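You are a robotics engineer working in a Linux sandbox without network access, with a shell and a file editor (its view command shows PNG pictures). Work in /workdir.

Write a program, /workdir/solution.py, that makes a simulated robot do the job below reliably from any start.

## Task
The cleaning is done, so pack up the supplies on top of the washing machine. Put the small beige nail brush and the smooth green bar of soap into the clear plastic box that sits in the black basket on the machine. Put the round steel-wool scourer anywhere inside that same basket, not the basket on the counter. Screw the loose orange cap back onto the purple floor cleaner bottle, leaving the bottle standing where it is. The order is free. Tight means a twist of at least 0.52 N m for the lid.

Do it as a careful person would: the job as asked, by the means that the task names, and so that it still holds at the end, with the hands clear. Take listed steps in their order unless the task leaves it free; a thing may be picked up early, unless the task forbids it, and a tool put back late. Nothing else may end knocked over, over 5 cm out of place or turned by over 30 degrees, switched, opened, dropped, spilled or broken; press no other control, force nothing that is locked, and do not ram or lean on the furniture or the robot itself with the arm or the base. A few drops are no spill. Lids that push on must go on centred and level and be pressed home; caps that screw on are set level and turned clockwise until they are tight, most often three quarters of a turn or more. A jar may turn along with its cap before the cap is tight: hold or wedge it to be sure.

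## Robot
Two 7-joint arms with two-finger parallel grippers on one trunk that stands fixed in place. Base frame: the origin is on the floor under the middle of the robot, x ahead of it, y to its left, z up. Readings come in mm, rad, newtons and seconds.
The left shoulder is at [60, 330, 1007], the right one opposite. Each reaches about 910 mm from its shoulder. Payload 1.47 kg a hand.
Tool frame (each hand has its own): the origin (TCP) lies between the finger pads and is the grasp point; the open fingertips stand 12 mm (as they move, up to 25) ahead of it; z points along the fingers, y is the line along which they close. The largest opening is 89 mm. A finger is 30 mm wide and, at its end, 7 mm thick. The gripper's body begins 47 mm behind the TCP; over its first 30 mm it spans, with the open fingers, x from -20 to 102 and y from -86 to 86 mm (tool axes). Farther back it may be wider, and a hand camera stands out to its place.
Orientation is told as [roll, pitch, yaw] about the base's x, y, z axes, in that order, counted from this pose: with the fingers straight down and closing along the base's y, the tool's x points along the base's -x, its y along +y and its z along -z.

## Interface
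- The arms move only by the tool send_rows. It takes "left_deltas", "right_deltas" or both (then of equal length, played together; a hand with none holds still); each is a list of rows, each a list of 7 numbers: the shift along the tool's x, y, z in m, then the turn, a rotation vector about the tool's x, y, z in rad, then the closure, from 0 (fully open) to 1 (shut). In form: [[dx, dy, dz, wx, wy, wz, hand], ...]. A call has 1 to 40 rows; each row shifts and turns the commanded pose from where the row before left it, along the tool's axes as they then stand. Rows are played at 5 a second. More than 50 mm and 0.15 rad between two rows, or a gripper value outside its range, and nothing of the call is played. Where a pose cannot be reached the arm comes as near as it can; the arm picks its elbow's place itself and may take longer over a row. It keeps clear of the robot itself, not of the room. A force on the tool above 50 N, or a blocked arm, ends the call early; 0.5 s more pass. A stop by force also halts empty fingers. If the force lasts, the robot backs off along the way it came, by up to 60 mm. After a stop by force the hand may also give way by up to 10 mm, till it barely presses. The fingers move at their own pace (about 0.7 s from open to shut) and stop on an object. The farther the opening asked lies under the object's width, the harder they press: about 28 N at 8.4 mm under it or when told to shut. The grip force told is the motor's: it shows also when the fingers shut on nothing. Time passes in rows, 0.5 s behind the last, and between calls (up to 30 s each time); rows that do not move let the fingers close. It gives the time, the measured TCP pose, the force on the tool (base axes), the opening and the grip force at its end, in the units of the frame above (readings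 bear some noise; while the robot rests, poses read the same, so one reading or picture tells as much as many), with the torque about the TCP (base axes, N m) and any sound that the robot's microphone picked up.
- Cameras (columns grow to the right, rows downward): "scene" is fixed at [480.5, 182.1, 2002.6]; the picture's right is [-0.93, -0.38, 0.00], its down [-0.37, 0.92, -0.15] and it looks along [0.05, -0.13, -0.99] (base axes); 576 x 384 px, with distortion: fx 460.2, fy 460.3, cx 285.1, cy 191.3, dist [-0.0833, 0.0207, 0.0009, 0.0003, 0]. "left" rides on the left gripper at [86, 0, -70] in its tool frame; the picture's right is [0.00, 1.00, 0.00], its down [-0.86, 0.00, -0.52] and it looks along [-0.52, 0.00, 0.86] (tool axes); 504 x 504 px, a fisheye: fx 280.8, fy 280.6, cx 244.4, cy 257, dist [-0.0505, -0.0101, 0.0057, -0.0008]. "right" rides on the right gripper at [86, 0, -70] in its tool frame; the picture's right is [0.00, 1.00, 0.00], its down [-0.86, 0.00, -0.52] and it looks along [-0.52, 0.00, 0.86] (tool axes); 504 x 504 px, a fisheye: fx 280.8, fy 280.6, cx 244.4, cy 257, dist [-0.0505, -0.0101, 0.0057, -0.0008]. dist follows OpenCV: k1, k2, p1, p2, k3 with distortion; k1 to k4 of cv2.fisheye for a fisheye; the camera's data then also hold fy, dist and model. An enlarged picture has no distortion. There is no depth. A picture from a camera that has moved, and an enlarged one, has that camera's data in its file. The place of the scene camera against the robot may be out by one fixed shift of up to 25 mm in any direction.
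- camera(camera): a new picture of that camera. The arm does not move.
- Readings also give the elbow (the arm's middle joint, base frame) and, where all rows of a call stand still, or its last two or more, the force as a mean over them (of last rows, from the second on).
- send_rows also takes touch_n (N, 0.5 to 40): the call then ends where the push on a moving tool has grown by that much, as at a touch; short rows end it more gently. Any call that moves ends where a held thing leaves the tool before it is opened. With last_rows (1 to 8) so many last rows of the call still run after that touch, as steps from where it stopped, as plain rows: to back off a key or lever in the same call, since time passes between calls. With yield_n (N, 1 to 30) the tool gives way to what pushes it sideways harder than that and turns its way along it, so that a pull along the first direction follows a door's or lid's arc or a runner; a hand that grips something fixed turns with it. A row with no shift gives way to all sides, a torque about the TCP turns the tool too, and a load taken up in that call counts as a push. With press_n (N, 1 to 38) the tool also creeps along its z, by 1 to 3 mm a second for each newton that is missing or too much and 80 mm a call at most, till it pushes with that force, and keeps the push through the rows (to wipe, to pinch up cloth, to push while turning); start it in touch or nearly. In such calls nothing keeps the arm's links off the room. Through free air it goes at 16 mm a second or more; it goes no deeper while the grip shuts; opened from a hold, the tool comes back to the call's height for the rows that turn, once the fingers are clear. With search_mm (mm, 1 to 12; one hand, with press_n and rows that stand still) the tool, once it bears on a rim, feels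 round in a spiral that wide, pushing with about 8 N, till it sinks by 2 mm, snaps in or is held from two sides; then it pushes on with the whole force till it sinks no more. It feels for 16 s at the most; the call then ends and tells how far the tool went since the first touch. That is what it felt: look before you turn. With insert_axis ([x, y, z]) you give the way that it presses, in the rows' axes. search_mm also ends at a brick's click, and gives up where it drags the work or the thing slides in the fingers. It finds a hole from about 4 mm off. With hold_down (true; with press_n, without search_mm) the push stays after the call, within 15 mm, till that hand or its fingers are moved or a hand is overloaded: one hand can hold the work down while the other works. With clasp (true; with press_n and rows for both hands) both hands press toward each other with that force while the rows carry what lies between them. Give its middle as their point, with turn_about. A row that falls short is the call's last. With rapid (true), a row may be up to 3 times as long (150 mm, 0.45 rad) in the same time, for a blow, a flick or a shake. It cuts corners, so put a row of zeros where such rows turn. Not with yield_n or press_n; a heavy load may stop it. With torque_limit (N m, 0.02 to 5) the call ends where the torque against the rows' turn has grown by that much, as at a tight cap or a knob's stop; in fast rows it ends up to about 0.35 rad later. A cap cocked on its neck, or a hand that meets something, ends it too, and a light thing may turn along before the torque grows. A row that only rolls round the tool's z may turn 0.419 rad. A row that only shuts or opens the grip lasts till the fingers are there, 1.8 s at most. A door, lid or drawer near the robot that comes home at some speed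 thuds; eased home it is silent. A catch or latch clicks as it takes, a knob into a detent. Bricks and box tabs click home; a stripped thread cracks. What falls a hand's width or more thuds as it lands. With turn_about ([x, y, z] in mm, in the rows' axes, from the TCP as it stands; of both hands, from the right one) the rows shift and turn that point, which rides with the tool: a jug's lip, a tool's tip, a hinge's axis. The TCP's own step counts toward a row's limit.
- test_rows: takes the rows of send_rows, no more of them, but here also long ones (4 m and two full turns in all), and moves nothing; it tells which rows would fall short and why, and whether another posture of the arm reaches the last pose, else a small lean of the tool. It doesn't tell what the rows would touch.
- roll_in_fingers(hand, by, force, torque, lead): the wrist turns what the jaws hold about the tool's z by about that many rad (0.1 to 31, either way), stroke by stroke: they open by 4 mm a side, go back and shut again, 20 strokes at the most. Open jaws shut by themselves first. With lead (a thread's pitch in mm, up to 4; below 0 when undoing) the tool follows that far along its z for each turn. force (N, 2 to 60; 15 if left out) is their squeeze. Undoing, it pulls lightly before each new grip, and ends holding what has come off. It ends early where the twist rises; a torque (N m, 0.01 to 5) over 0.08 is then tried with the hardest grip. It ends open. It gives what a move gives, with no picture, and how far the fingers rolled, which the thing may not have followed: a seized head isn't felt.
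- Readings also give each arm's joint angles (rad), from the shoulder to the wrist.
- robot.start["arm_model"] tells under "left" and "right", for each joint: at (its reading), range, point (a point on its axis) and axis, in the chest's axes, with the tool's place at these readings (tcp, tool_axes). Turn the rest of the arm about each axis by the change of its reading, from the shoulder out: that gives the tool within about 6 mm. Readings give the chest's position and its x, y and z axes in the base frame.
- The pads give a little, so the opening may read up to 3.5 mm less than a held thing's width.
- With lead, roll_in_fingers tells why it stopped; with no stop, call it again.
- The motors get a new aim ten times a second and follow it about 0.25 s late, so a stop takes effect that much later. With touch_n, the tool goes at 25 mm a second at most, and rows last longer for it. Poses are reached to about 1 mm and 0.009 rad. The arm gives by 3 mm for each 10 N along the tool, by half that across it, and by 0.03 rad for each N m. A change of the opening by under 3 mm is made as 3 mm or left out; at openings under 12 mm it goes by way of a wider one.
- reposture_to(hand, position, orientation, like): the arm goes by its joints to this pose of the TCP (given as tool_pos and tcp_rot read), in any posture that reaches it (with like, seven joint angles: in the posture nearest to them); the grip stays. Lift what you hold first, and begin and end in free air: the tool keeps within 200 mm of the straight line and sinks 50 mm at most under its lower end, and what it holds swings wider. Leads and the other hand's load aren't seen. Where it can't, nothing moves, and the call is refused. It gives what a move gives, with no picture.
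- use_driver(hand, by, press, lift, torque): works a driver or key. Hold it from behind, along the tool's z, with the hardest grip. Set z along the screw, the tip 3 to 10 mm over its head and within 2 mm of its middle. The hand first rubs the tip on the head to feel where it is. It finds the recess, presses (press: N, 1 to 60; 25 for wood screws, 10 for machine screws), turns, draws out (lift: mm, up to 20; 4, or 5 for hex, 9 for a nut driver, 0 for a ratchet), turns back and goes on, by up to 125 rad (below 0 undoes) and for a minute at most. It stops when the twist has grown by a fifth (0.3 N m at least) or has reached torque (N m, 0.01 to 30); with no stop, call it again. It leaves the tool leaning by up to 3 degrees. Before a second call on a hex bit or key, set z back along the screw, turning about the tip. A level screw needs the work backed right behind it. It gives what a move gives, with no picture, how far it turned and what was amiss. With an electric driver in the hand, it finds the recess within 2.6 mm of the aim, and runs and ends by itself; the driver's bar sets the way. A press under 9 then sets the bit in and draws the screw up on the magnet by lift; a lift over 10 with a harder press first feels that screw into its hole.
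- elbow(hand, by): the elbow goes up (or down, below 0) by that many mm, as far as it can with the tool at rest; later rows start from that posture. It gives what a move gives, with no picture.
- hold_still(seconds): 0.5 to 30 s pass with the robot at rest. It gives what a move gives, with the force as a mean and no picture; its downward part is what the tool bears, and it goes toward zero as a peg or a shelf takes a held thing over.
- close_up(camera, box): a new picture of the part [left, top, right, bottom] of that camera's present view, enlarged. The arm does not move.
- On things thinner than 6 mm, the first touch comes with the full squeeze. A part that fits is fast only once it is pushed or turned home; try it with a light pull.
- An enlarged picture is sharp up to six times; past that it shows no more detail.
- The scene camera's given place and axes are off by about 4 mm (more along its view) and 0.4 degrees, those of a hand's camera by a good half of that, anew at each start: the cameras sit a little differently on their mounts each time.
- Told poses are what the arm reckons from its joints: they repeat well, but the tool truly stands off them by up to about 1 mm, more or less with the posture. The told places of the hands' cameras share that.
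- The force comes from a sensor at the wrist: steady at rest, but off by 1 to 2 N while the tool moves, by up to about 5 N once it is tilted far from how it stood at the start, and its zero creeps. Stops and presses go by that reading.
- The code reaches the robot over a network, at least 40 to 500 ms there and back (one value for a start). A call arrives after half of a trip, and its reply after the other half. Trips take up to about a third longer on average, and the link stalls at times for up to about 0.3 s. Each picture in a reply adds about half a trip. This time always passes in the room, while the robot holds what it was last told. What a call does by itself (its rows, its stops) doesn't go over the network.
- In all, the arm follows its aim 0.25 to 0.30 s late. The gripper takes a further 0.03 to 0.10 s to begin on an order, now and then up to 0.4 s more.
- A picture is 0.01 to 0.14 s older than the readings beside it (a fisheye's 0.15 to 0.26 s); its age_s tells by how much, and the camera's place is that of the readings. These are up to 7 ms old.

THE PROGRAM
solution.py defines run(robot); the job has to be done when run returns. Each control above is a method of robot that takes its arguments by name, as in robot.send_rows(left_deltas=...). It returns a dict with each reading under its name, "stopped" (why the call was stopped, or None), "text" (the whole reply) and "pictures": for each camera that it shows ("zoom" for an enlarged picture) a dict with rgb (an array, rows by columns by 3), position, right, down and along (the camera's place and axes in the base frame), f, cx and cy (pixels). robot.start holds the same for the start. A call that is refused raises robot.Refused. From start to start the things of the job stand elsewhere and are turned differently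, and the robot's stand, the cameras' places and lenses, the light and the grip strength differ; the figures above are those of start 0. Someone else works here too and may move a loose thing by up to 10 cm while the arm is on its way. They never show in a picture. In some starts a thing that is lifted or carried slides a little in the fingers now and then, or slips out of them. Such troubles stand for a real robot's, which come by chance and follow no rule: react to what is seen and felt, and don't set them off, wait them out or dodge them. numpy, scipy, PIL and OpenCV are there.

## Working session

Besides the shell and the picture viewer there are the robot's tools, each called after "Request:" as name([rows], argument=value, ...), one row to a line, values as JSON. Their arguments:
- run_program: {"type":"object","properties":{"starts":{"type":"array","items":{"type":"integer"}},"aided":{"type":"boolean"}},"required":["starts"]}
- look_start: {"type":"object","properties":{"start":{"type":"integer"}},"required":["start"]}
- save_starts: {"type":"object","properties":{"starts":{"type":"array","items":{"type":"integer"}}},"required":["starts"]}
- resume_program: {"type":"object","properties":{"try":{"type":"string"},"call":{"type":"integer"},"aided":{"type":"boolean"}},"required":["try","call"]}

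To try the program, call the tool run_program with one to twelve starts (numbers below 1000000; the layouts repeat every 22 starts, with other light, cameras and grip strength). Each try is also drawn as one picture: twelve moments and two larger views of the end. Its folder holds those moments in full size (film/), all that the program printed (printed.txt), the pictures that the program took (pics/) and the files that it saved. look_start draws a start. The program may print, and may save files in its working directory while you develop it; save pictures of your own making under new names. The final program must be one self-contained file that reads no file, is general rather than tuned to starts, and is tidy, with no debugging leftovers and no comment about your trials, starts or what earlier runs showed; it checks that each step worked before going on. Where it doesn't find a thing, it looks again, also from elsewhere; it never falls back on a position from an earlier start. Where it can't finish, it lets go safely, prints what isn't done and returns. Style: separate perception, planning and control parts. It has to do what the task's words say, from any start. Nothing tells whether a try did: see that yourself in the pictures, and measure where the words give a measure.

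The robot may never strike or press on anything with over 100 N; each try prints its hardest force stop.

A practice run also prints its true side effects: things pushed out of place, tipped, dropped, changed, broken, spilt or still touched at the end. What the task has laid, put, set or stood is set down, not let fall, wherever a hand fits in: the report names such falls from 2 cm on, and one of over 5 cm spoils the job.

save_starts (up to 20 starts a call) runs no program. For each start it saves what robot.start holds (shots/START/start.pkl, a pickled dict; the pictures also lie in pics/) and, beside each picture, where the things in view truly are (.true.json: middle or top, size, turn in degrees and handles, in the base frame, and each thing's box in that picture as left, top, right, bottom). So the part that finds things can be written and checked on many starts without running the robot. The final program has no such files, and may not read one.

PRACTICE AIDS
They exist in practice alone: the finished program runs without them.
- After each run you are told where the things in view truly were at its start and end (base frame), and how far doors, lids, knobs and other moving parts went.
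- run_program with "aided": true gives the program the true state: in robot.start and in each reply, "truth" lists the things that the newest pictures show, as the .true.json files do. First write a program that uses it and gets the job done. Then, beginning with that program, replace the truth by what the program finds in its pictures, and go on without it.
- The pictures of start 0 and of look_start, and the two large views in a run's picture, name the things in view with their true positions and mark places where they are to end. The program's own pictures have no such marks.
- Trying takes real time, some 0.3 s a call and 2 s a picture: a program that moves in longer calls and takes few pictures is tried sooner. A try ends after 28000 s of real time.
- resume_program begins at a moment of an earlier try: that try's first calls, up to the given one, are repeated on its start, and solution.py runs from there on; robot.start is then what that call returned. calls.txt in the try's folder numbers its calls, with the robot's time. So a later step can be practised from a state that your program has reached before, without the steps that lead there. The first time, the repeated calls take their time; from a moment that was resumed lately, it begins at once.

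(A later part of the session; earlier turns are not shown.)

Request:
run_program(starts=[164,165,166,167,168,169], aided=true)

```text
start 164: the program crashed; ended at 163 s after 112 calls; force stops 0; side effects: none; picture: runs/026_start164/film.png
truly, at the start (base frame, mm): nail brush middle [690.0, -160.0, 867.0], turned 90.0 degrees; clear box top [680.0, 279.0, 858.0], turned 102.0 degrees; bar of soap middle [439.0, -161.0, 867.0], turned 92.0 degrees; steel scourer middle [400.0, -29.0, 869.0], turned 154.0 degrees; spare basket middle [704.0, 282.0, 923.0], turned 102.0 degrees; cleaner bottle middle [394.0, 241.0, 975.0], turned 0.0 degrees; lid middle [400.0, 110.0, 862.0], turned 0.0 degrees
truly, at the end (base frame, mm): nail brush middle [690.0, -160.0, 867.0], turned 90.0 degrees; clear box top [680.0, 279.0, 858.0], turned 102.0 degrees; bar of soap middle [438.0, -161.0, 867.0], turned 93.0 degrees; steel scourer middle [400.0, -29.0, 869.0], turned 154.0 degrees; spare basket middle [704.0, 282.0, 923.0], turned 102.0 degrees; cleaner bottle middle [395.0, 241.0, 974.0], turned 7.0 degrees; lid middle [395.0, 241.0, 1090.0], turned 74.0 degrees; washer start button middle [407.0, -87.0, 850.0], slid to -0.0 (shut 0.0, open 2.0); clear plastic box middle [680.0, 279.0, 887.0], turned 102.0 degrees; washing machine lid middle [652.0, 79.0, 843.0], turned to -0.0 degrees (shut 0.0, open 98.0)
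truly, parts that move: washer power button slides from 0 (shut) to 2 (open) mm: -0 at the start, -0 to -0 on the way, -0 at the end; washer start button slides from 0 (shut) to 2 (open) mm: -0 at the start, -0 to -0 on the way, -0 at the end; washing machine lid turns from 0 (shut) to 98 (open) degrees: -0 at the start, -0 to -0 on the way, -0 at the end
DROP cap [([452.0, 59.0, 868.0], 0)]
Trouble: dropped
The cap is screwed on with 0.78 N m.
calls 112 time 162.8
Traceback (most recent call last):
  File "solution.py", line 2299, in run
    global _LEFT; _LEFT=dict(_DROPS); _run3(robot)
                                      ~~~~~^^^^^^^
  File "solution.py", line 2266, in run
    try: _run(_Rob(robot))
         ~~~~^^^^^^^^^^^^^
  File "solution.py", line 2173, in run
    left = Job(robot).work()
  File "solution.py", line 2253, in _w
    def _w(s): _L.job=s; return _work(s)
                                ~~~~~^^^
  File "solution.py", line 2165, in work
    left = [name for name in left if not self.attempt(self.do, name)]
                                         ~~~~~~~~~~~~^^^^^^^^^^^^^^^
  File "solution.py", line 2129, in attempt
    step(*arguments)
    ~~~~^^^^^^^^^^^^
  File "solution.py", line 2142, in do
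    self.pack(name)
    ~~~~~~~~~^^^^^^
  File "solution.py", line 2079, in pack
    hand = self.fetch(name, self.world.box, choose)
  File "solution.py", line 2049, in fetch
    hand = self.take(name, self.nearest_hands(goal), choose)
  File "solution.py", line 2038, in take
    if grip := choose(hand):
               ~~~~~~^^^^^^
  File "solution.py", line 2045, in <lambda>
    return lambda hand: plan_grip(Space(self.world, self.body.arms[hand]), name, find_spots(self.world, name), pitches)
                        ~~~~~~~~~^^^^^^^^^^^^^^^^^^^^^^^^^^^^^^^^^^^^^^^^^^^^^^^^^^^^^^^^^^^^^^^^^^^^^^^^^^^^^^^^^^^^^^
  File "solution.py", line 2224, in f
    if show: _log('   ',name,show(r,*a),'%.1fs'%(_time.process_time()-t) if _time.process_time()-t>1 else '')
                             ~~~~^^^^^^
TypeError: <lambda>() takes 4 positional arguments but 5 were given

start 165: the program crashed; ended at 65 s after 49 calls; force stops 0; side effects: none; picture: runs/026_start165/film.png
truly, at the start (base frame, mm): nail brush middle [690.0, -210.0, 867.0], turned 90.0 degrees; clear box top [835.0, 210.0, 858.0], turned -96.0 degrees; bar of soap middle [439.0, -211.0, 868.0], turned 92.0 degrees; steel scourer middle [383.0, -28.0, 867.0], turned 84.0 degrees; spare basket middle [810.0, 215.0, 923.0], turned -96.0 degrees; cleaner bottle middle [394.0, 190.0, 975.0], turned 0.0 degrees; lid middle [400.0, 60.0, 862.0], turned 0.0 degrees; checked cloth middle [493.0, -659.0, 933.0], its own corners [[498.0, -564.0, 861.0], [485.0, -758.0, 858.0], [511.0, -757.0, 894.0], [518.0, -554.0, 896.0]], 15% lying open
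truly, at the end (base frame, mm): nail brush middle [690.0, -210.0, 867.0], turned 90.0 degrees; clear box top [835.0, 210.0, 858.0], turned -96.0 degrees; bar of soap middle [439.0, -211.0, 868.0], turned 92.0 degrees; steel scourer middle [383.0, -28.0, 867.0], turned 84.0 degrees; spare basket middle [810.0, 215.0, 923.0], turned -96.0 degrees; cleaner bottle middle [394.0, 190.0, 975.0], turned 0.0 degrees; lid middle [490.0, -41.0, 861.0], turned -19.0 degrees; washing machine lid middle [652.0, 29.0, 843.0], turned to -0.0 degrees (shut 0.0, open 98.0); washer start button middle [407.0, -137.0, 850.0], slid to -0.0 (shut 0.0, open 2.0); washer power button middle [388.0, -102.0, 850.0], slid to -0.0 (shut 0.0, open 2.0); spare checked cloth middle [690.0, 239.0, 933.0], its own corners [[697.0, 343.0, 861.0], [676.0, 144.0, 859.0], [699.0, 138.0, 893.0], [728.0, 340.0, 895.0]], 17% lying open; old coir scourer middle [75.0, 534.0, 1364.0]; clear plastic box middle [835.0, 210.0, 887.0], turned -96.0 degrees
truly, parts that move: washer power button slides from 0 (shut) to 2 (open) mm: -0 at the start, -0 to -0 on the way, -0 at the end; washer start button slides from 0 (shut) to 2 (open) mm: -0 at the start, -0 to -0 on the way, -0 at the end; washing machine lid turns from 0 (shut) to 98 (open) degrees: -0 at the start, -0 to -0 on the way, -0 at the end
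DROP cap [([490.0, -41.0, 861.0], 34)]
Trouble: dropped
calls 49 time 63.9
Traceback (most recent call last):
  File "solution.py", line 2299, in run
    global _LEFT; _LEFT=dict(_DROPS); _run3(robot)
                                      ~~~~~^^^^^^^
  File "solution.py", line 2266, in run
    try: _run(_Rob(robot))
         ~~~~^^^^^^^^^^^^^
  File "solution.py", line 2173, in run
    left = Job(robot).work()
  File "solution.py", line 2253, in _w
    def _w(s): _L.job=s; return _work(s)
                                ~~~~~^^^
  File "solution.py", line 2165, in work
    left = [name for name in left if not self.attempt(self.do, name)]
                                         ~~~~~~~~~~~~^^^^^^^^^^^^^^^
  File "solution.py", line 2129, in attempt
    step(*arguments)
    ~~~~^^^^^^^^^^^^
  File "solution.py", line 2140, in do
    self.screw_cap_on()
    ~~~~~~~~~~~~~~~~~^^
  File "solution.py", line 2110, in screw_cap_on
    self.stand_cap_up()
    ~~~~~~~~~~~~~~~~~^^
  File "solution.py", line 2103, in stand_cap_up
    if not (cap.roll and self.tip_cap(np.pi / 2) or self.tip_cap(0.0)):
                         ~~~~~~~~~~~~^^^^^^^^^^^
  File "solution.py", line 2294, in _t
    try: return _tip2(s,p)
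                ~~~~~^^^^^
  File "solution.py", line 2223, in f
    r=g(*a,**k)
  File "solution.py", line 2090, in tip_cap
    hand = self.take("cap", self.nearest_hands(self.world.things["cap"]), self.grip_for("cap", spots, TIPPING_PITCHES))
  File "solution.py", line 2038, in take
    if grip := choose(hand):
               ~~~~~~^^^^^^
  File "solution.py", line 2045, in <lambda>
    return lambda hand: plan_grip(Space(self.world, self.body.arms[hand]), name, find_spots(self.world, name), pitches)
                        ~~~~~~~~~^^^^^^^^^^^^^^^^^^^^^^^^^^^^^^^^^^^^^^^^^^^^^^^^^^^^^^^^^^^^^^^^^^^^^^^^^^^^^^^^^^^^^^
  File "solution.py", line 2224, in f
    if show: _log('   ',name,show(r,*a),'%.1fs'%(_time.process_time()-t) if _time.process_time()-t>1 else '')
                             ~~~~^^^^^^
TypeError: <lambda>() takes 4 positional arguments but 5 were given

start 166: the program crashed; ended at 145 s after 107 calls; force stops 0; side effects: none; picture: runs/026_start166/film.png
truly, at the start (base frame, mm): nail brush middle [740.0, -160.0, 867.0], turned 90.0 degrees; clear box top [759.0, 187.0, 858.0], turned 18.0 degrees; bar of soap middle [489.0, -161.0, 867.0], turned 92.0 degrees; steel scourer middle [452.0, 13.0, 867.0], turned 109.0 degrees; spare basket middle [765.0, 164.0, 923.0], turned 18.0 degrees; cleaner bottle middle [444.0, 209.0, 975.0], turned -3.0 degrees; washer start button middle [457.0, -87.0, 850.0], slid to -0.0 (shut 0.0, open 2.0); washer power button middle [438.0, -52.0, 850.0], slid to -0.0 (shut 0.0, open 2.0); lid middle [450.0, 110.0, 862.0], turned 0.0 degrees
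truly, at the end (base frame, mm): nail brush middle [740.0, -160.0, 867.0], turned 90.0 degrees; clear box top [759.0, 187.0, 858.0], turned 18.0 degrees; bar of soap middle [488.0, -162.0, 867.0], turned 93.0 degrees; steel scourer middle [452.0, 13.0, 867.0], turned 109.0 degrees; spare basket middle [765.0, 164.0, 923.0], turned 18.0 degrees; cleaner bottle middle [446.0, 207.0, 974.0], turned -2.0 degrees; lid middle [446.0, 207.0, 1090.0], turned -72.0 degrees; washer power button middle [438.0, -52.0, 850.0], slid to -0.0 (shut 0.0, open 2.0); washer start button middle [457.0, -87.0, 850.0], slid to -0.0 (shut 0.0, open 2.0); washing machine lid middle [702.0, 79.0, 843.0], turned to -0.0 degrees (shut 0.0, open 98.0); clear plastic box middle [759.0, 187.0, 887.0], turned 18.0 degrees
truly, parts that move: washer start button slides from 0 (shut) to 2 (open) mm: -0 at the start, -0 to -0 on the way, -0 at the end; washer power button slides from 0 (shut) to 2 (open) mm: -0 at the start, -0 to -0 on the way, -0 at the end; washing machine lid turns from 0 (shut) to 98 (open) degrees: -0 at the start, -0 to -0 on the way, -0 at the end
DROP cap [([503.0, 86.0, 868.0], 0)]
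Trouble: dropped
The cap is screwed on with 0.80 N m.
calls 107 time 145.2
Traceback (most recent call last):
  File "solution.py", line 2299, in run
    global _LEFT; _LEFT=dict(_DROPS); _run3(robot)
                                      ~~~~~^^^^^^^
  File "solution.py", line 2266, in run
    try: _run(_Rob(robot))
         ~~~~^^^^^^^^^^^^^
  File "solution.py", line 2173, in run
    left = Job(robot).work()
  File "solution.py", line 2253, in _w
    def _w(s): _L.job=s; return _work(s)
                                ~~~~~^^^
  File "solution.py", line 2165, in work
    left = [name for name in left if not self.attempt(self.do, name)]
                                         ~~~~~~~~~~~~^^^^^^^^^^^^^^^
  File "solution.py", line 2129, in attempt
    step(*arguments)
    ~~~~^^^^^^^^^^^^
  File "solution.py", line 2142, in do
    self.pack(name)
    ~~~~~~~~~^^^^^^
  File "solution.py", line 2079, in pack
    hand = self.fetch(name, self.world.box, choose)
  File "solution.py", line 2049, in fetch
    hand = self.take(name, self.nearest_hands(goal), choose)
  File "solution.py", line 2038, in take
    if grip := choose(hand):
               ~~~~~~^^^^^^
  File "solution.py", line 2045, in <lambda>
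    return lambda hand: plan_grip(Space(self.world, self.body.arms[hand]), name, find_spots(self.world, name), pitches)
                        ~~~~~~~~~^^^^^^^^^^^^^^^^^^^^^^^^^^^^^^^^^^^^^^^^^^^^^^^^^^^^^^^^^^^^^^^^^^^^^^^^^^^^^^^^^^^^^^
  File "solution.py", line 2224, in f
    if show: _log('   ',name,show(r,*a),'%.1fs'%(_time.process_time()-t) if _time.process_time()-t>1 else '')
                             ~~~~^^^^^^
TypeError: <lambda>() takes 4 positional arguments but 5 were given

start 167: the program crashed; ended at 48 s after 46 calls; force stops 0; side effects: none; picture: runs/026_start167/film.png
truly, at the start (base frame, mm): nail brush middle [690.0, -210.0, 867.0], turned 90.0 degrees; clear box top [739.0, 241.0, 858.0], turned 108.0 degrees; bar of soap middle [439.0, -211.0, 867.0], turned 92.0 degrees; steel scourer middle [410.0, -33.0, 867.0], turned 0.0 degrees; spare basket middle [762.0, 247.0, 923.0], turned 108.0 degrees; cleaner bottle middle [394.0, 190.0, 975.0], turned 0.0 degrees; lid middle [400.0, 60.0, 862.0], turned 0.0 degrees
truly, at the end (base frame, mm): nail brush middle [690.0, -210.0, 867.0], turned 90.0 degrees; clear box top [739.0, 241.0, 858.0], turned 108.0 degrees; bar of soap middle [439.0, -211.0, 867.0], turned 92.0 degrees; steel scourer middle [410.0, -33.0, 867.0], turned 0.0 degrees; spare basket middle [762.0, 247.0, 923.0], turned 108.0 degrees; cleaner bottle middle [394.0, 190.0, 975.0], turned 0.0 degrees; washer start button middle [407.0, -137.0, 850.0], slid to -0.0 (shut 0.0, open 2.0); washer power button middle [388.0, -102.0, 850.0], slid to -0.0 (shut 0.0, open 2.0); lid middle [489.0, 7.0, 857.0], turned 88.0 degrees; washing machine lid middle [652.0, 29.0, 843.0], turned to -0.0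 degrees (shut 0.0, open 98.0)
truly, parts that move: washer power button slides from 0 (shut) to 2 (open) mm: -0 at the start, -0 to -0 on the way, -0 at the end; washer start button slides from 0 (shut) to 2 (open) mm: -0 at the start, -0 to -0 on the way, -0 at the end; washing machine lid turns from 0 (shut) to 98 (open) degrees: -0 at the start, -0 to -0 on the way, -0 at the end
DROP cap [([489.0, 7.0, 857.0], 90)]
Trouble: dropped
calls 46 time 48.1
Traceback (most recent call last):
  File "solution.py", line 2299, in run
    global _LEFT; _LEFT=dict(_DROPS); _run3(robot)
                                      ~~~~~^^^^^^^
  File "solution.py", line 2266, in run
    try: _run(_Rob(robot))
         ~~~~^^^^^^^^^^^^^
  File "solution.py", line 2173, in run
    left = Job(robot).work()
  File "solution.py", line 2253, in _w
    def _w(s): _L.job=s; return _work(s)
                                ~~~~~^^^
  File "solution.py", line 2165, in work
    left = [name for name in left if not self.attempt(self.do, name)]
                                         ~~~~~~~~~~~~^^^^^^^^^^^^^^^
  File "solution.py", line 2129, in attempt
    step(*arguments)
    ~~~~^^^^^^^^^^^^
  File "solution.py", line 2140, in do
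    self.screw_cap_on()
    ~~~~~~~~~~~~~~~~~^^
  File "solution.py", line 2110, in screw_cap_on
    self.stand_cap_up()
    ~~~~~~~~~~~~~~~~~^^
  File "solution.py", line 2103, in stand_cap_up
    if not (cap.roll and self.tip_cap(np.pi / 2) or self.tip_cap(0.0)):
                                                    ~~~~~~~~~~~~^^^^^
  File "solution.py", line 2294, in _t
    try: return _tip2(s,p)
                ~~~~~^^^^^
  File "solution.py", line 2223, in f
    r=g(*a,**k)
  File "solution.py", line 2090, in tip_cap
    hand = self.take("cap", self.nearest_hands(self.world.things["cap"]), self.grip_for("cap", spots, TIPPING_PITCHES))
  File "solution.py", line 2038, in take
    if grip := choose(hand):
               ~~~~~~^^^^^^
  File "solution.py", line 2045, in <lambda>
    return lambda hand: plan_grip(Space(self.world, self.body.arms[hand]), name, find_spots(self.world, name), pitches)
                        ~~~~~~~~~^^^^^^^^^^^^^^^^^^^^^^^^^^^^^^^^^^^^^^^^^^^^^^^^^^^^^^^^^^^^^^^^^^^^^^^^^^^^^^^^^^^^^^
  File "solution.py", line 2224, in f
    if show: _log('   ',name,show(r,*a),'%.1fs'%(_time.process_time()-t) if _time.process_time()-t>1 else '')
                             ~~~~^^^^^^
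TypeError: <lambda>() takes 4 positional arguments but 5 were given

start 168: the program crashed; ended at 64 s after 47 calls; force stops 0; side effects: none; picture: runs/026_start168/film.png
truly, at the start (base frame, mm): nail brush middle [690.0, -210.0, 867.0], turned 90.0 degrees; clear box top [615.0, 129.0, 858.0], turned 86.0 degrees; bar of soap middle [439.0, -212.0, 867.0], turned 92.0 degrees; steel scourer middle [401.0, -54.0, 867.0], turned -119.0 degrees; spare basket middle [639.0, 125.0, 923.0], turned 86.0 degrees; cleaner bottle middle [394.0, 190.0, 975.0], turned 0.0 degrees; washer power button middle [388.0, -102.0, 850.0], slid to -0.0 (shut 0.0, open 2.0)
truly, at the end (base frame, mm): nail brush middle [690.0, -210.0, 867.0], turned 90.0 degrees; clear box top [615.0, 129.0, 858.0], turned 86.0 degrees; bar of soap middle [439.0, -212.0, 867.0], turned 92.0 degrees; steel scourer middle [401.0, -54.0, 867.0], turned -119.0 degrees; spare basket middle [639.0, 125.0, 923.0], turned 86.0 degrees; cleaner bottle middle [394.0, 190.0, 975.0], turned 0.0 degrees; lid middle [436.0, 32.0, 866.0], turned 9.0 degrees; washer power button middle [388.0, -102.0, 850.0], slid to -0.0 (shut 0.0, open 2.0); washer start button middle [407.0, -137.0, 850.0], slid to -0.0 (shut 0.0, open 2.0); washing machine lid middle [652.0, 29.0, 843.0], turned to -0.0 degrees (shut 0.0, open 98.0); clear plastic box middle [615.0, 129.0, 887.0], turned 86.0 degrees; spare checked cloth middle [760.0, 106.0, 933.0], its own corners [[756.0, 2.0, 861.0], [769.0, 202.0, 859.0], [747.0, 206.0, 894.0], [726.0, 4.0, 895.0]], 17% lying open
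truly, parts that move: washer power button slides from 0 (shut) to 2 (open) mm: -0 at the start, -0 to -0 on the way, -0 at the end; washer start button slides from 0 (shut) to 2 (open) mm: -0 at the start, -0 to -0 on the way, -0 at the end; washing machine lid turns from 0 (shut) to 98 (open) degrees: -0 at the start, -0 to -0 on the way, -0 at the end
DROP cap [([436.0, 32.0, 866.0], 13)]
Trouble: dropped
calls 47 time 62.3
Traceback (most recent call last):
  File "solution.py", line 2299, in run
    global _LEFT; _LEFT=dict(_DROPS); _run3(robot)
                                      ~~~~~^^^^^^^
  File "solution.py", line 2266, in run
    try: _run(_Rob(robot))
         ~~~~^^^^^^^^^^^^^
  File "solution.py", line 2173, in run
    left = Job(robot).work()
  File "solution.py", line 2253, in _w
    def _w(s): _L.job=s; return _work(s)
                                ~~~~~^^^
  File "solution.py", line 2165, in work
    left = [name for name in left if not self.attempt(self.do, name)]
                                         ~~~~~~~~~~~~^^^^^^^^^^^^^^^
  File "solution.py", line 2129, in attempt
    step(*arguments)
    ~~~~^^^^^^^^^^^^
  File "solution.py", line 2140, in do
    self.screw_cap_on()
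    ~~~~~~~~~~~~~~~~~^^
  File "solution.py", line 2110, in screw_cap_on
    self.stand_cap_up()
    ~~~~~~~~~~~~~~~~~^^
  File "solution.py", line 2103, in stand_cap_up
    if not (cap.roll and self.tip_cap(np.pi / 2) or self.tip_cap(0.0)):
                                                    ~~~~~~~~~~~~^^^^^
  File "solution.py", line 2294, in _t
    try: return _tip2(s,p)
                ~~~~~^^^^^
  File "solution.py", line 2223, in f
    r=g(*a,**k)
  File "solution.py", line 2090, in tip_cap
    hand = self.take("cap", self.nearest_hands(self.world.things["cap"]), self.grip_for("cap", spots, TIPPING_PITCHES))
  File "solution.py", line 2038, in take
    if grip := choose(hand):
               ~~~~~~^^^^^^
  File "solution.py", line 2045, in <lambda>
    return lambda hand: plan_grip(Space(self.world, self.body.arms[hand]), name, find_spots(self.world, name), pitches)
                        ~~~~~~~~~^^^^^^^^^^^^^^^^^^^^^^^^^^^^^^^^^^^^^^^^^^^^^^^^^^^^^^^^^^^^^^^^^^^^^^^^^^^^^^^^^^^^^^
  File "solution.py", line 2224, in f
    if show: _log('   ',name,show(r,*a),'%.1fs'%(_time.process_time()-t) if _time.process_time()-t>1 else '')
                             ~~~~^^^^^^
TypeError: <lambda>() takes 4 positional arguments but 5 were given

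start 169: the program crashed; ended at 64 s after 49 calls; force stops 0; side effects: none; picture: runs/026_start169/film.png
truly, at the start (base frame, mm): nail brush middle [690.0, -210.0, 867.0], turned 90.0 degrees; clear box top [695.0, 133.0, 858.0], turned 63.0 degrees; bar of soap middle [439.0, -211.0, 868.0], turned 92.0 degrees; steel scourer middle [412.0, -87.0, 869.0], turned 8.0 degrees; spare basket middle [716.0, 121.0, 923.0], turned 63.0 degrees; cleaner bottle middle [411.0, 195.0, 974.0], turned -79.0 degrees; washer start button middle [407.0, -137.0, 850.0], slid to -0.0 (shut 0.0, open 2.0); washer power button middle [388.0, -102.0, 850.0], slid to -0.0 (shut 0.0, open 2.0)
truly, at the end (base frame, mm): nail brush middle [690.0, -210.0, 867.0], turned 90.0 degrees; clear box top [695.0, 133.0, 858.0], turned 63.0 degrees; bar of soap middle [439.0, -211.0, 868.0], turned 92.0 degrees; steel scourer middle [412.0, -87.0, 869.0], turned 8.0 degrees; spare basket middle [716.0, 121.0, 923.0], turned 63.0 degrees; cleaner bottle middle [411.0, 195.0, 974.0], turned -79.0 degrees; lid middle [369.0, 87.0, 862.0], turned 114.0 degrees; washer power button middle [388.0, -102.0, 850.0], slid to -0.0 (shut 0.0, open 2.0); washer start button middle [407.0, -137.0, 850.0], slid to -0.0 (shut 0.0, open 2.0); washing machine lid middle [652.0, 29.0, 843.0], turned to -0.0 degrees (shut 0.0, open 98.0); clear plastic box middle [695.0, 133.0, 887.0], turned 63.0 degrees; spare checked cloth middle [819.0, 55.0, 933.0], its own corners [[775.0, -39.0, 861.0], [866.0, 140.0, 859.0], [847.0, 153.0, 893.0], [748.0, -25.0, 895.0]], 17% lying open
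truly, parts that move: washer start button slides from 0 (shut) to 2 (open) mm: -0 at the start, -0 to -0 on the way, -0 at the end; washer power button slides from 0 (shut) to 2 (open) mm: -0 at the start, -0 to -0 on the way, -0 at the end; washing machine lid turns from 0 (shut) to 98 (open) degrees: -0 at the start, -0 to -0 on the way, -0 at the end
DROP cap [([369.0, 87.0, 862.0], 180)]
Trouble: dropped
calls 49 time 62.8
Traceback (most recent call last):
  File "solution.py", line 2299, in run
    global _LEFT; _LEFT=dict(_DROPS); _run3(robot)
                                      ~~~~~^^^^^^^
  File "solution.py", line 2266, in run
    try: _run(_Rob(robot))
         ~~~~^^^^^^^^^^^^^
  File "solution.py", line 2173, in run
    left = Job(robot).work()
  File "solution.py", line 2253, in _w
    def _w(s): _L.job=s; return _work(s)
                                ~~~~~^^^
  File "solution.py", line 2165, in work
    left = [name for name in left if not self.attempt(self.do, name)]
                                         ~~~~~~~~~~~~^^^^^^^^^^^^^^^
  File "solution.py", line 2129, in attempt
    step(*arguments)
    ~~~~^^^^^^^^^^^^
  File "solution.py", line 2140, in do
    self.screw_cap_on()
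    ~~~~~~~~~~~~~~~~~^^
  File "solution.py", line 2110, in screw_cap_on
    self.stand_cap_up()
    ~~~~~~~~~~~~~~~~~^^
  File "solution.py", line 2103, in stand_cap_up
    if not (cap.roll and self.tip_cap(np.pi / 2) or self.tip_cap(0.0)):
                         ~~~~~~~~~~~~^^^^^^^^^^^
  File "solution.py", line 2294, in _t
    try: return _tip2(s,p)
                ~~~~~^^^^^
  File "solution.py", line 2223, in f
    r=g(*a,**k)
  File "solution.py", line 2090, in tip_cap
    hand = self.take("cap", self.nearest_hands(self.world.things["cap"]), self.grip_for("cap", spots, TIPPING_PITCHES))
  File "solution.py", line 2038, in take
    if grip := choose(hand):
               ~~~~~~^^^^^^
  File "solution.py", line 2045, in <lambda>
    return lambda hand: plan_grip(Space(self.world, self.body.arms[hand]), name, find_spots(self.world, name), pitches)
                        ~~~~~~~~~^^^^^^^^^^^^^^^^^^^^^^^^^^^^^^^^^^^^^^^^^^^^^^^^^^^^^^^^^^^^^^^^^^^^^^^^^^^^^^^^^^^^^^
  File "solution.py", line 2224, in f
    if show: _log('   ',name,show(r,*a),'%.1fs'%(_time.process_time()-t) if _time.process_time()-t>1 else '')
                             ~~~~^^^^^^
TypeError: <lambda>() takes 4 positional arguments but 5 were given
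```

```bash
cd /workdir && ls && wc -l src/*.py && cat build.sh && cat dev/log.py && cat dev/drop.py && cat dev/rec.sh
```

```text
__pycache__
build.sh
dev
keep
pics
probe.sh
runs
shots
solution.py
src
start0
tab.py
    28 src/a_head.py
    50 src/b_things.py
   119 src/c_geometry.py
   167 src/d1_view.py
   294 src/d2_find.py
   190 src/d3_eyes.py
   148 src/e1_kinematics.py
   229 src/e2_world.py
   271 src/e3_carry.py
    97 src/e4_bottle.py
    97 src/f1_control.py
   284 src/f2_skills.py
   203 src/z_run.py
  2177 total
#!/bin/bash
# build.sh [dev file ...]: solution.py from src (plus dev additions)
cd /workdir; cat src/*.py "$@" > solution.py; python3 -m py_compile solution.py && wc -l solution.py


# ---- dev logging (not part of the final program)
import pickle, time as _time, traceback
np.set_printoptions(precision=1, suppress=True, linewidth=200)
_NAMES={'soap':'bar of soap','brush':'nail brush','scourer':'steel scourer','cap':'lid','box':'clear box','basket':'spare basket','bottle':'cleaner bottle'}
class _L:
    f=None; truth={}; n=0; t=0; pics=[]; st=None; moves=[]; job=None; last=None
def _log(*a):
    print(*a,file=_L.f,flush=True)
def _err(name,p):
    t=_L.truth.get(_NAMES[name])
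    if p is None: return 'None'
    s='(%.0f %.0f %.0f)'%(p.x,p.y,np.degrees(p.yaw))
    if t is None: return s
    c=t.get('centre',t.get('top'))
    return s+' err (%.0f %.0f %.0f)%s'%(p.x-c[0],p.y-c[1],0 if name in('cap','scourer') else np.degrees(wrap(p.yaw-np.radians(t['yaw']),np.pi)),' tilt %s z %.0f'%(t.get('tilt'),c[2]))
def _note(r):
    for t in r.get('truth') or []:
        o=_L.truth.get(t['name']); _L.truth[t['name']]=t
        if o and t['name'] in _NAMES.values() and _L.job:
            a,b=(np.array(x.get('centre',x.get('top'))) for x in(o,t)); n=[k for k in _NAMES if _NAMES[k]==t['name']][0]
            if np.linalg.norm(a-b)>6 and (n not in SHAPES or n in _L.job.world.things and a[2]<880 and b[2]<880): _log('  ** MOVED',n,a,b,o.get('yaw'),t.get('yaw'),t.get('tilt'))
class _Rob:
    def __init__(s,r): s.r=r; s.start=r.start; s.Refused=r.Refused; _note(r.start)
    def __getattr__(s,c):
        def f(**k):
            try: r=getattr(s.r,c)(**k)
            except s.Refused as e: _log('  REFUSED',c,e,k.get('hand'),np.round(k.get('like',0),2).tolist()); raise
            _L.n+=1; _note(r); _L.t=r.get('time_s',_L.t)
            if c in('camera','close_up'):
                _L.pics.append(dict(n=_L.n,c=c,k=k,truth=r.get('truth'),st=_L.st))
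                if r['stopped']: _log('  pic stopped',r['stopped'])
                return r
            _L.st={a:b for a,b in r.items() if a not in('pictures','truth')}; _L.moves.append(dict(n=_L.n,c=c,k=k,st=_L.st))
            h=k.get('hand') or ('left' if 'left_deltas' in k else 'right')
            o={a:b for a,b in k.items() if a in('touch_n','press_n','search_mm','torque_limit')}
            _log('  #%d t%.0f %s %s %s'%(_L.n,_L.t,c[:6],h[0],o or ''),np.array(r[h+'_tool_pos']),'w',r[h+'_gripper_width'],r[h+'_finger_force'],'F',r[h+'_wrist_force'],r[h+'_ft_torque'][2],(r['stopped'] or '').replace('the force on the tool changed by as much as was asked','TOUCH').split('; the commanded')[0][:150],*[l for l in r['text'].split('\n') if l.startswith(('fingers','strokes','sound'))or 'first touch' in l])
            return r
        return f
def _trace(cls,name,show=None):
    g=getattr(cls,name) if cls else globals()[name]
    def f(*a,**k):
        t=_time.process_time()
        if not show: _log(name.upper(),*[x if isinstance(x,(str,list)) else '%s %.0f'%(x.name,np.degrees(np.arcsin(x.axes[2,0]))) if isinstance(x,Grip) else x if isinstance(x,float) else '' for x in a[1:]])
        r=g(*a,**k)
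        if show: _log('   ',name,show(r,*a),'%.1fs'%(_time.process_time()-t) if _time.process_time()-t>1 else '')
        return r
    setattr(cls,name,f) if cls else globals().__setitem__(name,f)
def _held(r,e,h,g):
    p,R=e.body.pose(h); t=_L.truth.get(_NAMES[g.name]); s='%s change %s %.1f shift %.1f'%(g.name,r.foot-g.foot,np.degrees(rotation_between(g.axes,r.axes)[1]),e.cameras[h].shift[0])
    return s+(' err %s tilt %s'%(r.middle-R.T@(np.array(t['centre'])-p),t.get('tilt')) if t else '')
for _n in('pick','place','hold_bottle','seat_cap','tighten_cap','recover','rest'): _trace(Hands,_n)
_trace(Job,'seek')
_trace(Eyes,'find',lambda r,e,c,n,b=0:'%s by %s #%d %s'%(n,c.name,_L.n,_err(n,getattr(e.world,n) if n in('box','bottle') else e.world.things[n]) if r>b else 'NOT FOUND'))
_trace(Eyes,'check_grip',_held)
_trace(Eyes,'check_bottle',lambda r,e:_err('bottle',e.world.bottle))
_trace(Eyes,'aim_cap',lambda r,e,h,g:'%s %s'%(r,_L.truth.get('lid',{}).get('tilt')))
_trace(Eyes,'cap_on_neck',lambda r,e,h:'%s %s'%(r,_L.truth.get('lid')))
_trace(Hands,'wind',lambda r,*a:'%.2f %.2f'%r)
for _n in('fit_thing','fit_scourer','fit_held','fit_level'): _trace(None,_n,lambda r,*a:'%.2f %s'%(r[0],'(%.0f %.0f)'%(r[1].x,r[1].y) if isinstance(r[1],Place) else ''))
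_trace(None,'plan_grip',lambda r,sp,n,s:'%s %s %s'%(n,sp.arm.hand,r and '%.0f'%np.degrees(np.arcsin(r.axes[2,0]))))
def _lie(name,p):
    t=_L.truth.get(_NAMES[name]); s='pitch %.0f roll %.0f yaw %.0f z %.0f'%(*np.degrees([p.pitch,p.roll,p.yaw]),p.z)
    return s+(' err %s tilt %.0f true %s'%((p.point(0,0,p.z+SHAPES[name].height/2)-t['centre']).round(),np.degrees(np.arccos(np.cos(p.pitch)*np.cos(p.roll))),t.get('tilt')) if t else '')
_trace(None,'fit_tumbled',lambda r,v,n,g:'%s %d views #%d share %.2f %s'%(n,len(v),_L.n,r[0],_lie(n,r[1])))
_trace(Job,'tip_cap'); _trace(Hands,'inspect',lambda r,*a:'done')
_travel=Hands.travel
def _tr(s,hand,reaches):
    try: return _travel(s,hand,reaches)
    except NoWay:
        _log('  NOWAY',hand,len(reaches)); import dataclasses
        pickle.dump(dict(world=dataclasses.asdict(s.world),st={a:b for a,b in s.body.readings.items() if a not in('pictures','truth')},grips={h:vars(g) for h,g in s.grips.items()},hand=hand,reaches=[vars(r) for r in reaches]),open('noway_%d.pkl'%_L.n,'wb')); raise
Hands.travel=_tr
_work=Job.work
def _w(s): _L.job=s; return _work(s)
Job.work=_w
_run=run
_print=print
def print(*a,**k):
    if 'file' in k or _L.last!=a: _print(*a,**k)
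    if 'file' not in k:
        _L.last=a
        _print('!!',*a,file=_L.f,flush=True)
        import sys
        if sys.exc_info()[0] and not isinstance(sys.exc_info()[1],Trouble): _print(traceback.format_exc(),file=_L.f,flush=True); _print('EXCEPTION',sys.exc_info()[0])
def run(robot):
    _L.f=open('log.txt','w'); _L.truth={}; _L.job=None; _L.n=0; _L.pics=[]; _L.moves=[]; _L.st={a:b for a,b in robot.start.items() if a not in('pictures','truth')}
    try: _run(_Rob(robot))
    finally:
        pickle.dump(_L.pics,open('meta.pkl','wb')); pickle.dump(_L.moves,open('moves.pkl','wb')); _print('calls',_L.n,'time',_L.t)


# ---- dev: let go of things in mid-carry (ordinary opening of the fingers) to practise recovery
_DROPS={'cap':1,'brush':2,'soap':1}
_place2,_hold2,_tip2=Hands.place,Hands.hold_bottle,Job.tip_cap
def _drop(s,hand):
    g=s.grips.get(hand)
    if not g or not _LEFT.get(g.name) or _LEFT.get('tipping'): return
    _LEFT[g.name]-=1; rng=np.random.default_rng(int(abs(s.world.box.x)*1000+_L.n)); b=s.body; p,R=b.pose(hand); sp=s.space(hand); w=s.world
    others=[v for k,v in w.things.items() if not w.in_basket(v.xy)]; stack=g.name!='cap' and others and rng.random()<.5
    for k in range(400):
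        A=Rotation.from_rotvec(rng.normal(0,.45,3)*(1,1,.5)).as_matrix()@R; h=rng.uniform(900,1010)
        f=others[rng.integers(len(others))].point(*rng.normal(0,18,2),h) if stack and k<200 else w.machine.point(rng.uniform(-220,120),rng.uniform(-170,170),h)
        q=f-A@g.middle
        (path,),(good,)=sp.arm.trace(b.joints(hand)[None],[(q,A)]); foot=f*(1,1,0)
        if good and sp.hand_gap(*sp.arm.tool(path[1:]),g.balls(25)).min()>8 and sp.arm_gap(path,g.balls()).min()>0 and w.top_gap(foot[None])[0]<-50 and w.gap((foot+930*Z)[None],['top',*SHAPES])[0]>45 and not w.in_basket(f[:2]): b.glide(hand,[(q,A)],20); break
    try: b.set_opening(hand,b.width(hand)+25)
    except Trouble: pass
    b.call('hold_still',seconds=2.0); b.glide(hand,[(p,R)],20); r=b.call('camera',camera='scene'); t=[t for t in r['truth'] if t['name']==_NAMES[g.name]]
    _print('DROP',g.name,[(x['centre'],x.get('tilt')) for x in t]); _log('DROP',g.name,[(x['centre'],x.get('tilt')) for x in t])
    raise Trouble('dropped')
def _p(s,hand,f): _drop(s,hand); return _place2(s,hand,f)
def _h(s,hand): _drop(s,hand); return _hold2(s,hand)
def _t(s,p):
    _LEFT['tipping']=1
    try: return _tip2(s,p)
    finally: _LEFT['tipping']=0
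Hands.place,Hands.hold_bottle,Job.tip_cap=_p,_h,_t
_run3=run
def run(robot):
    global _LEFT; _LEFT=dict(_DROPS); _run3(robot)
#!/bin/bash
# rec.sh RUN: recovery events
for d in /workdir/runs/*$1*; do echo "== $(basename $d)"; grep -E "^DROP|^!!|3 views|^TIP|^PICK|Error" $d/log.txt | grep -v "dropped\|screwed on with" | cut -c1-130 | sed 's/^ *//'; done
```

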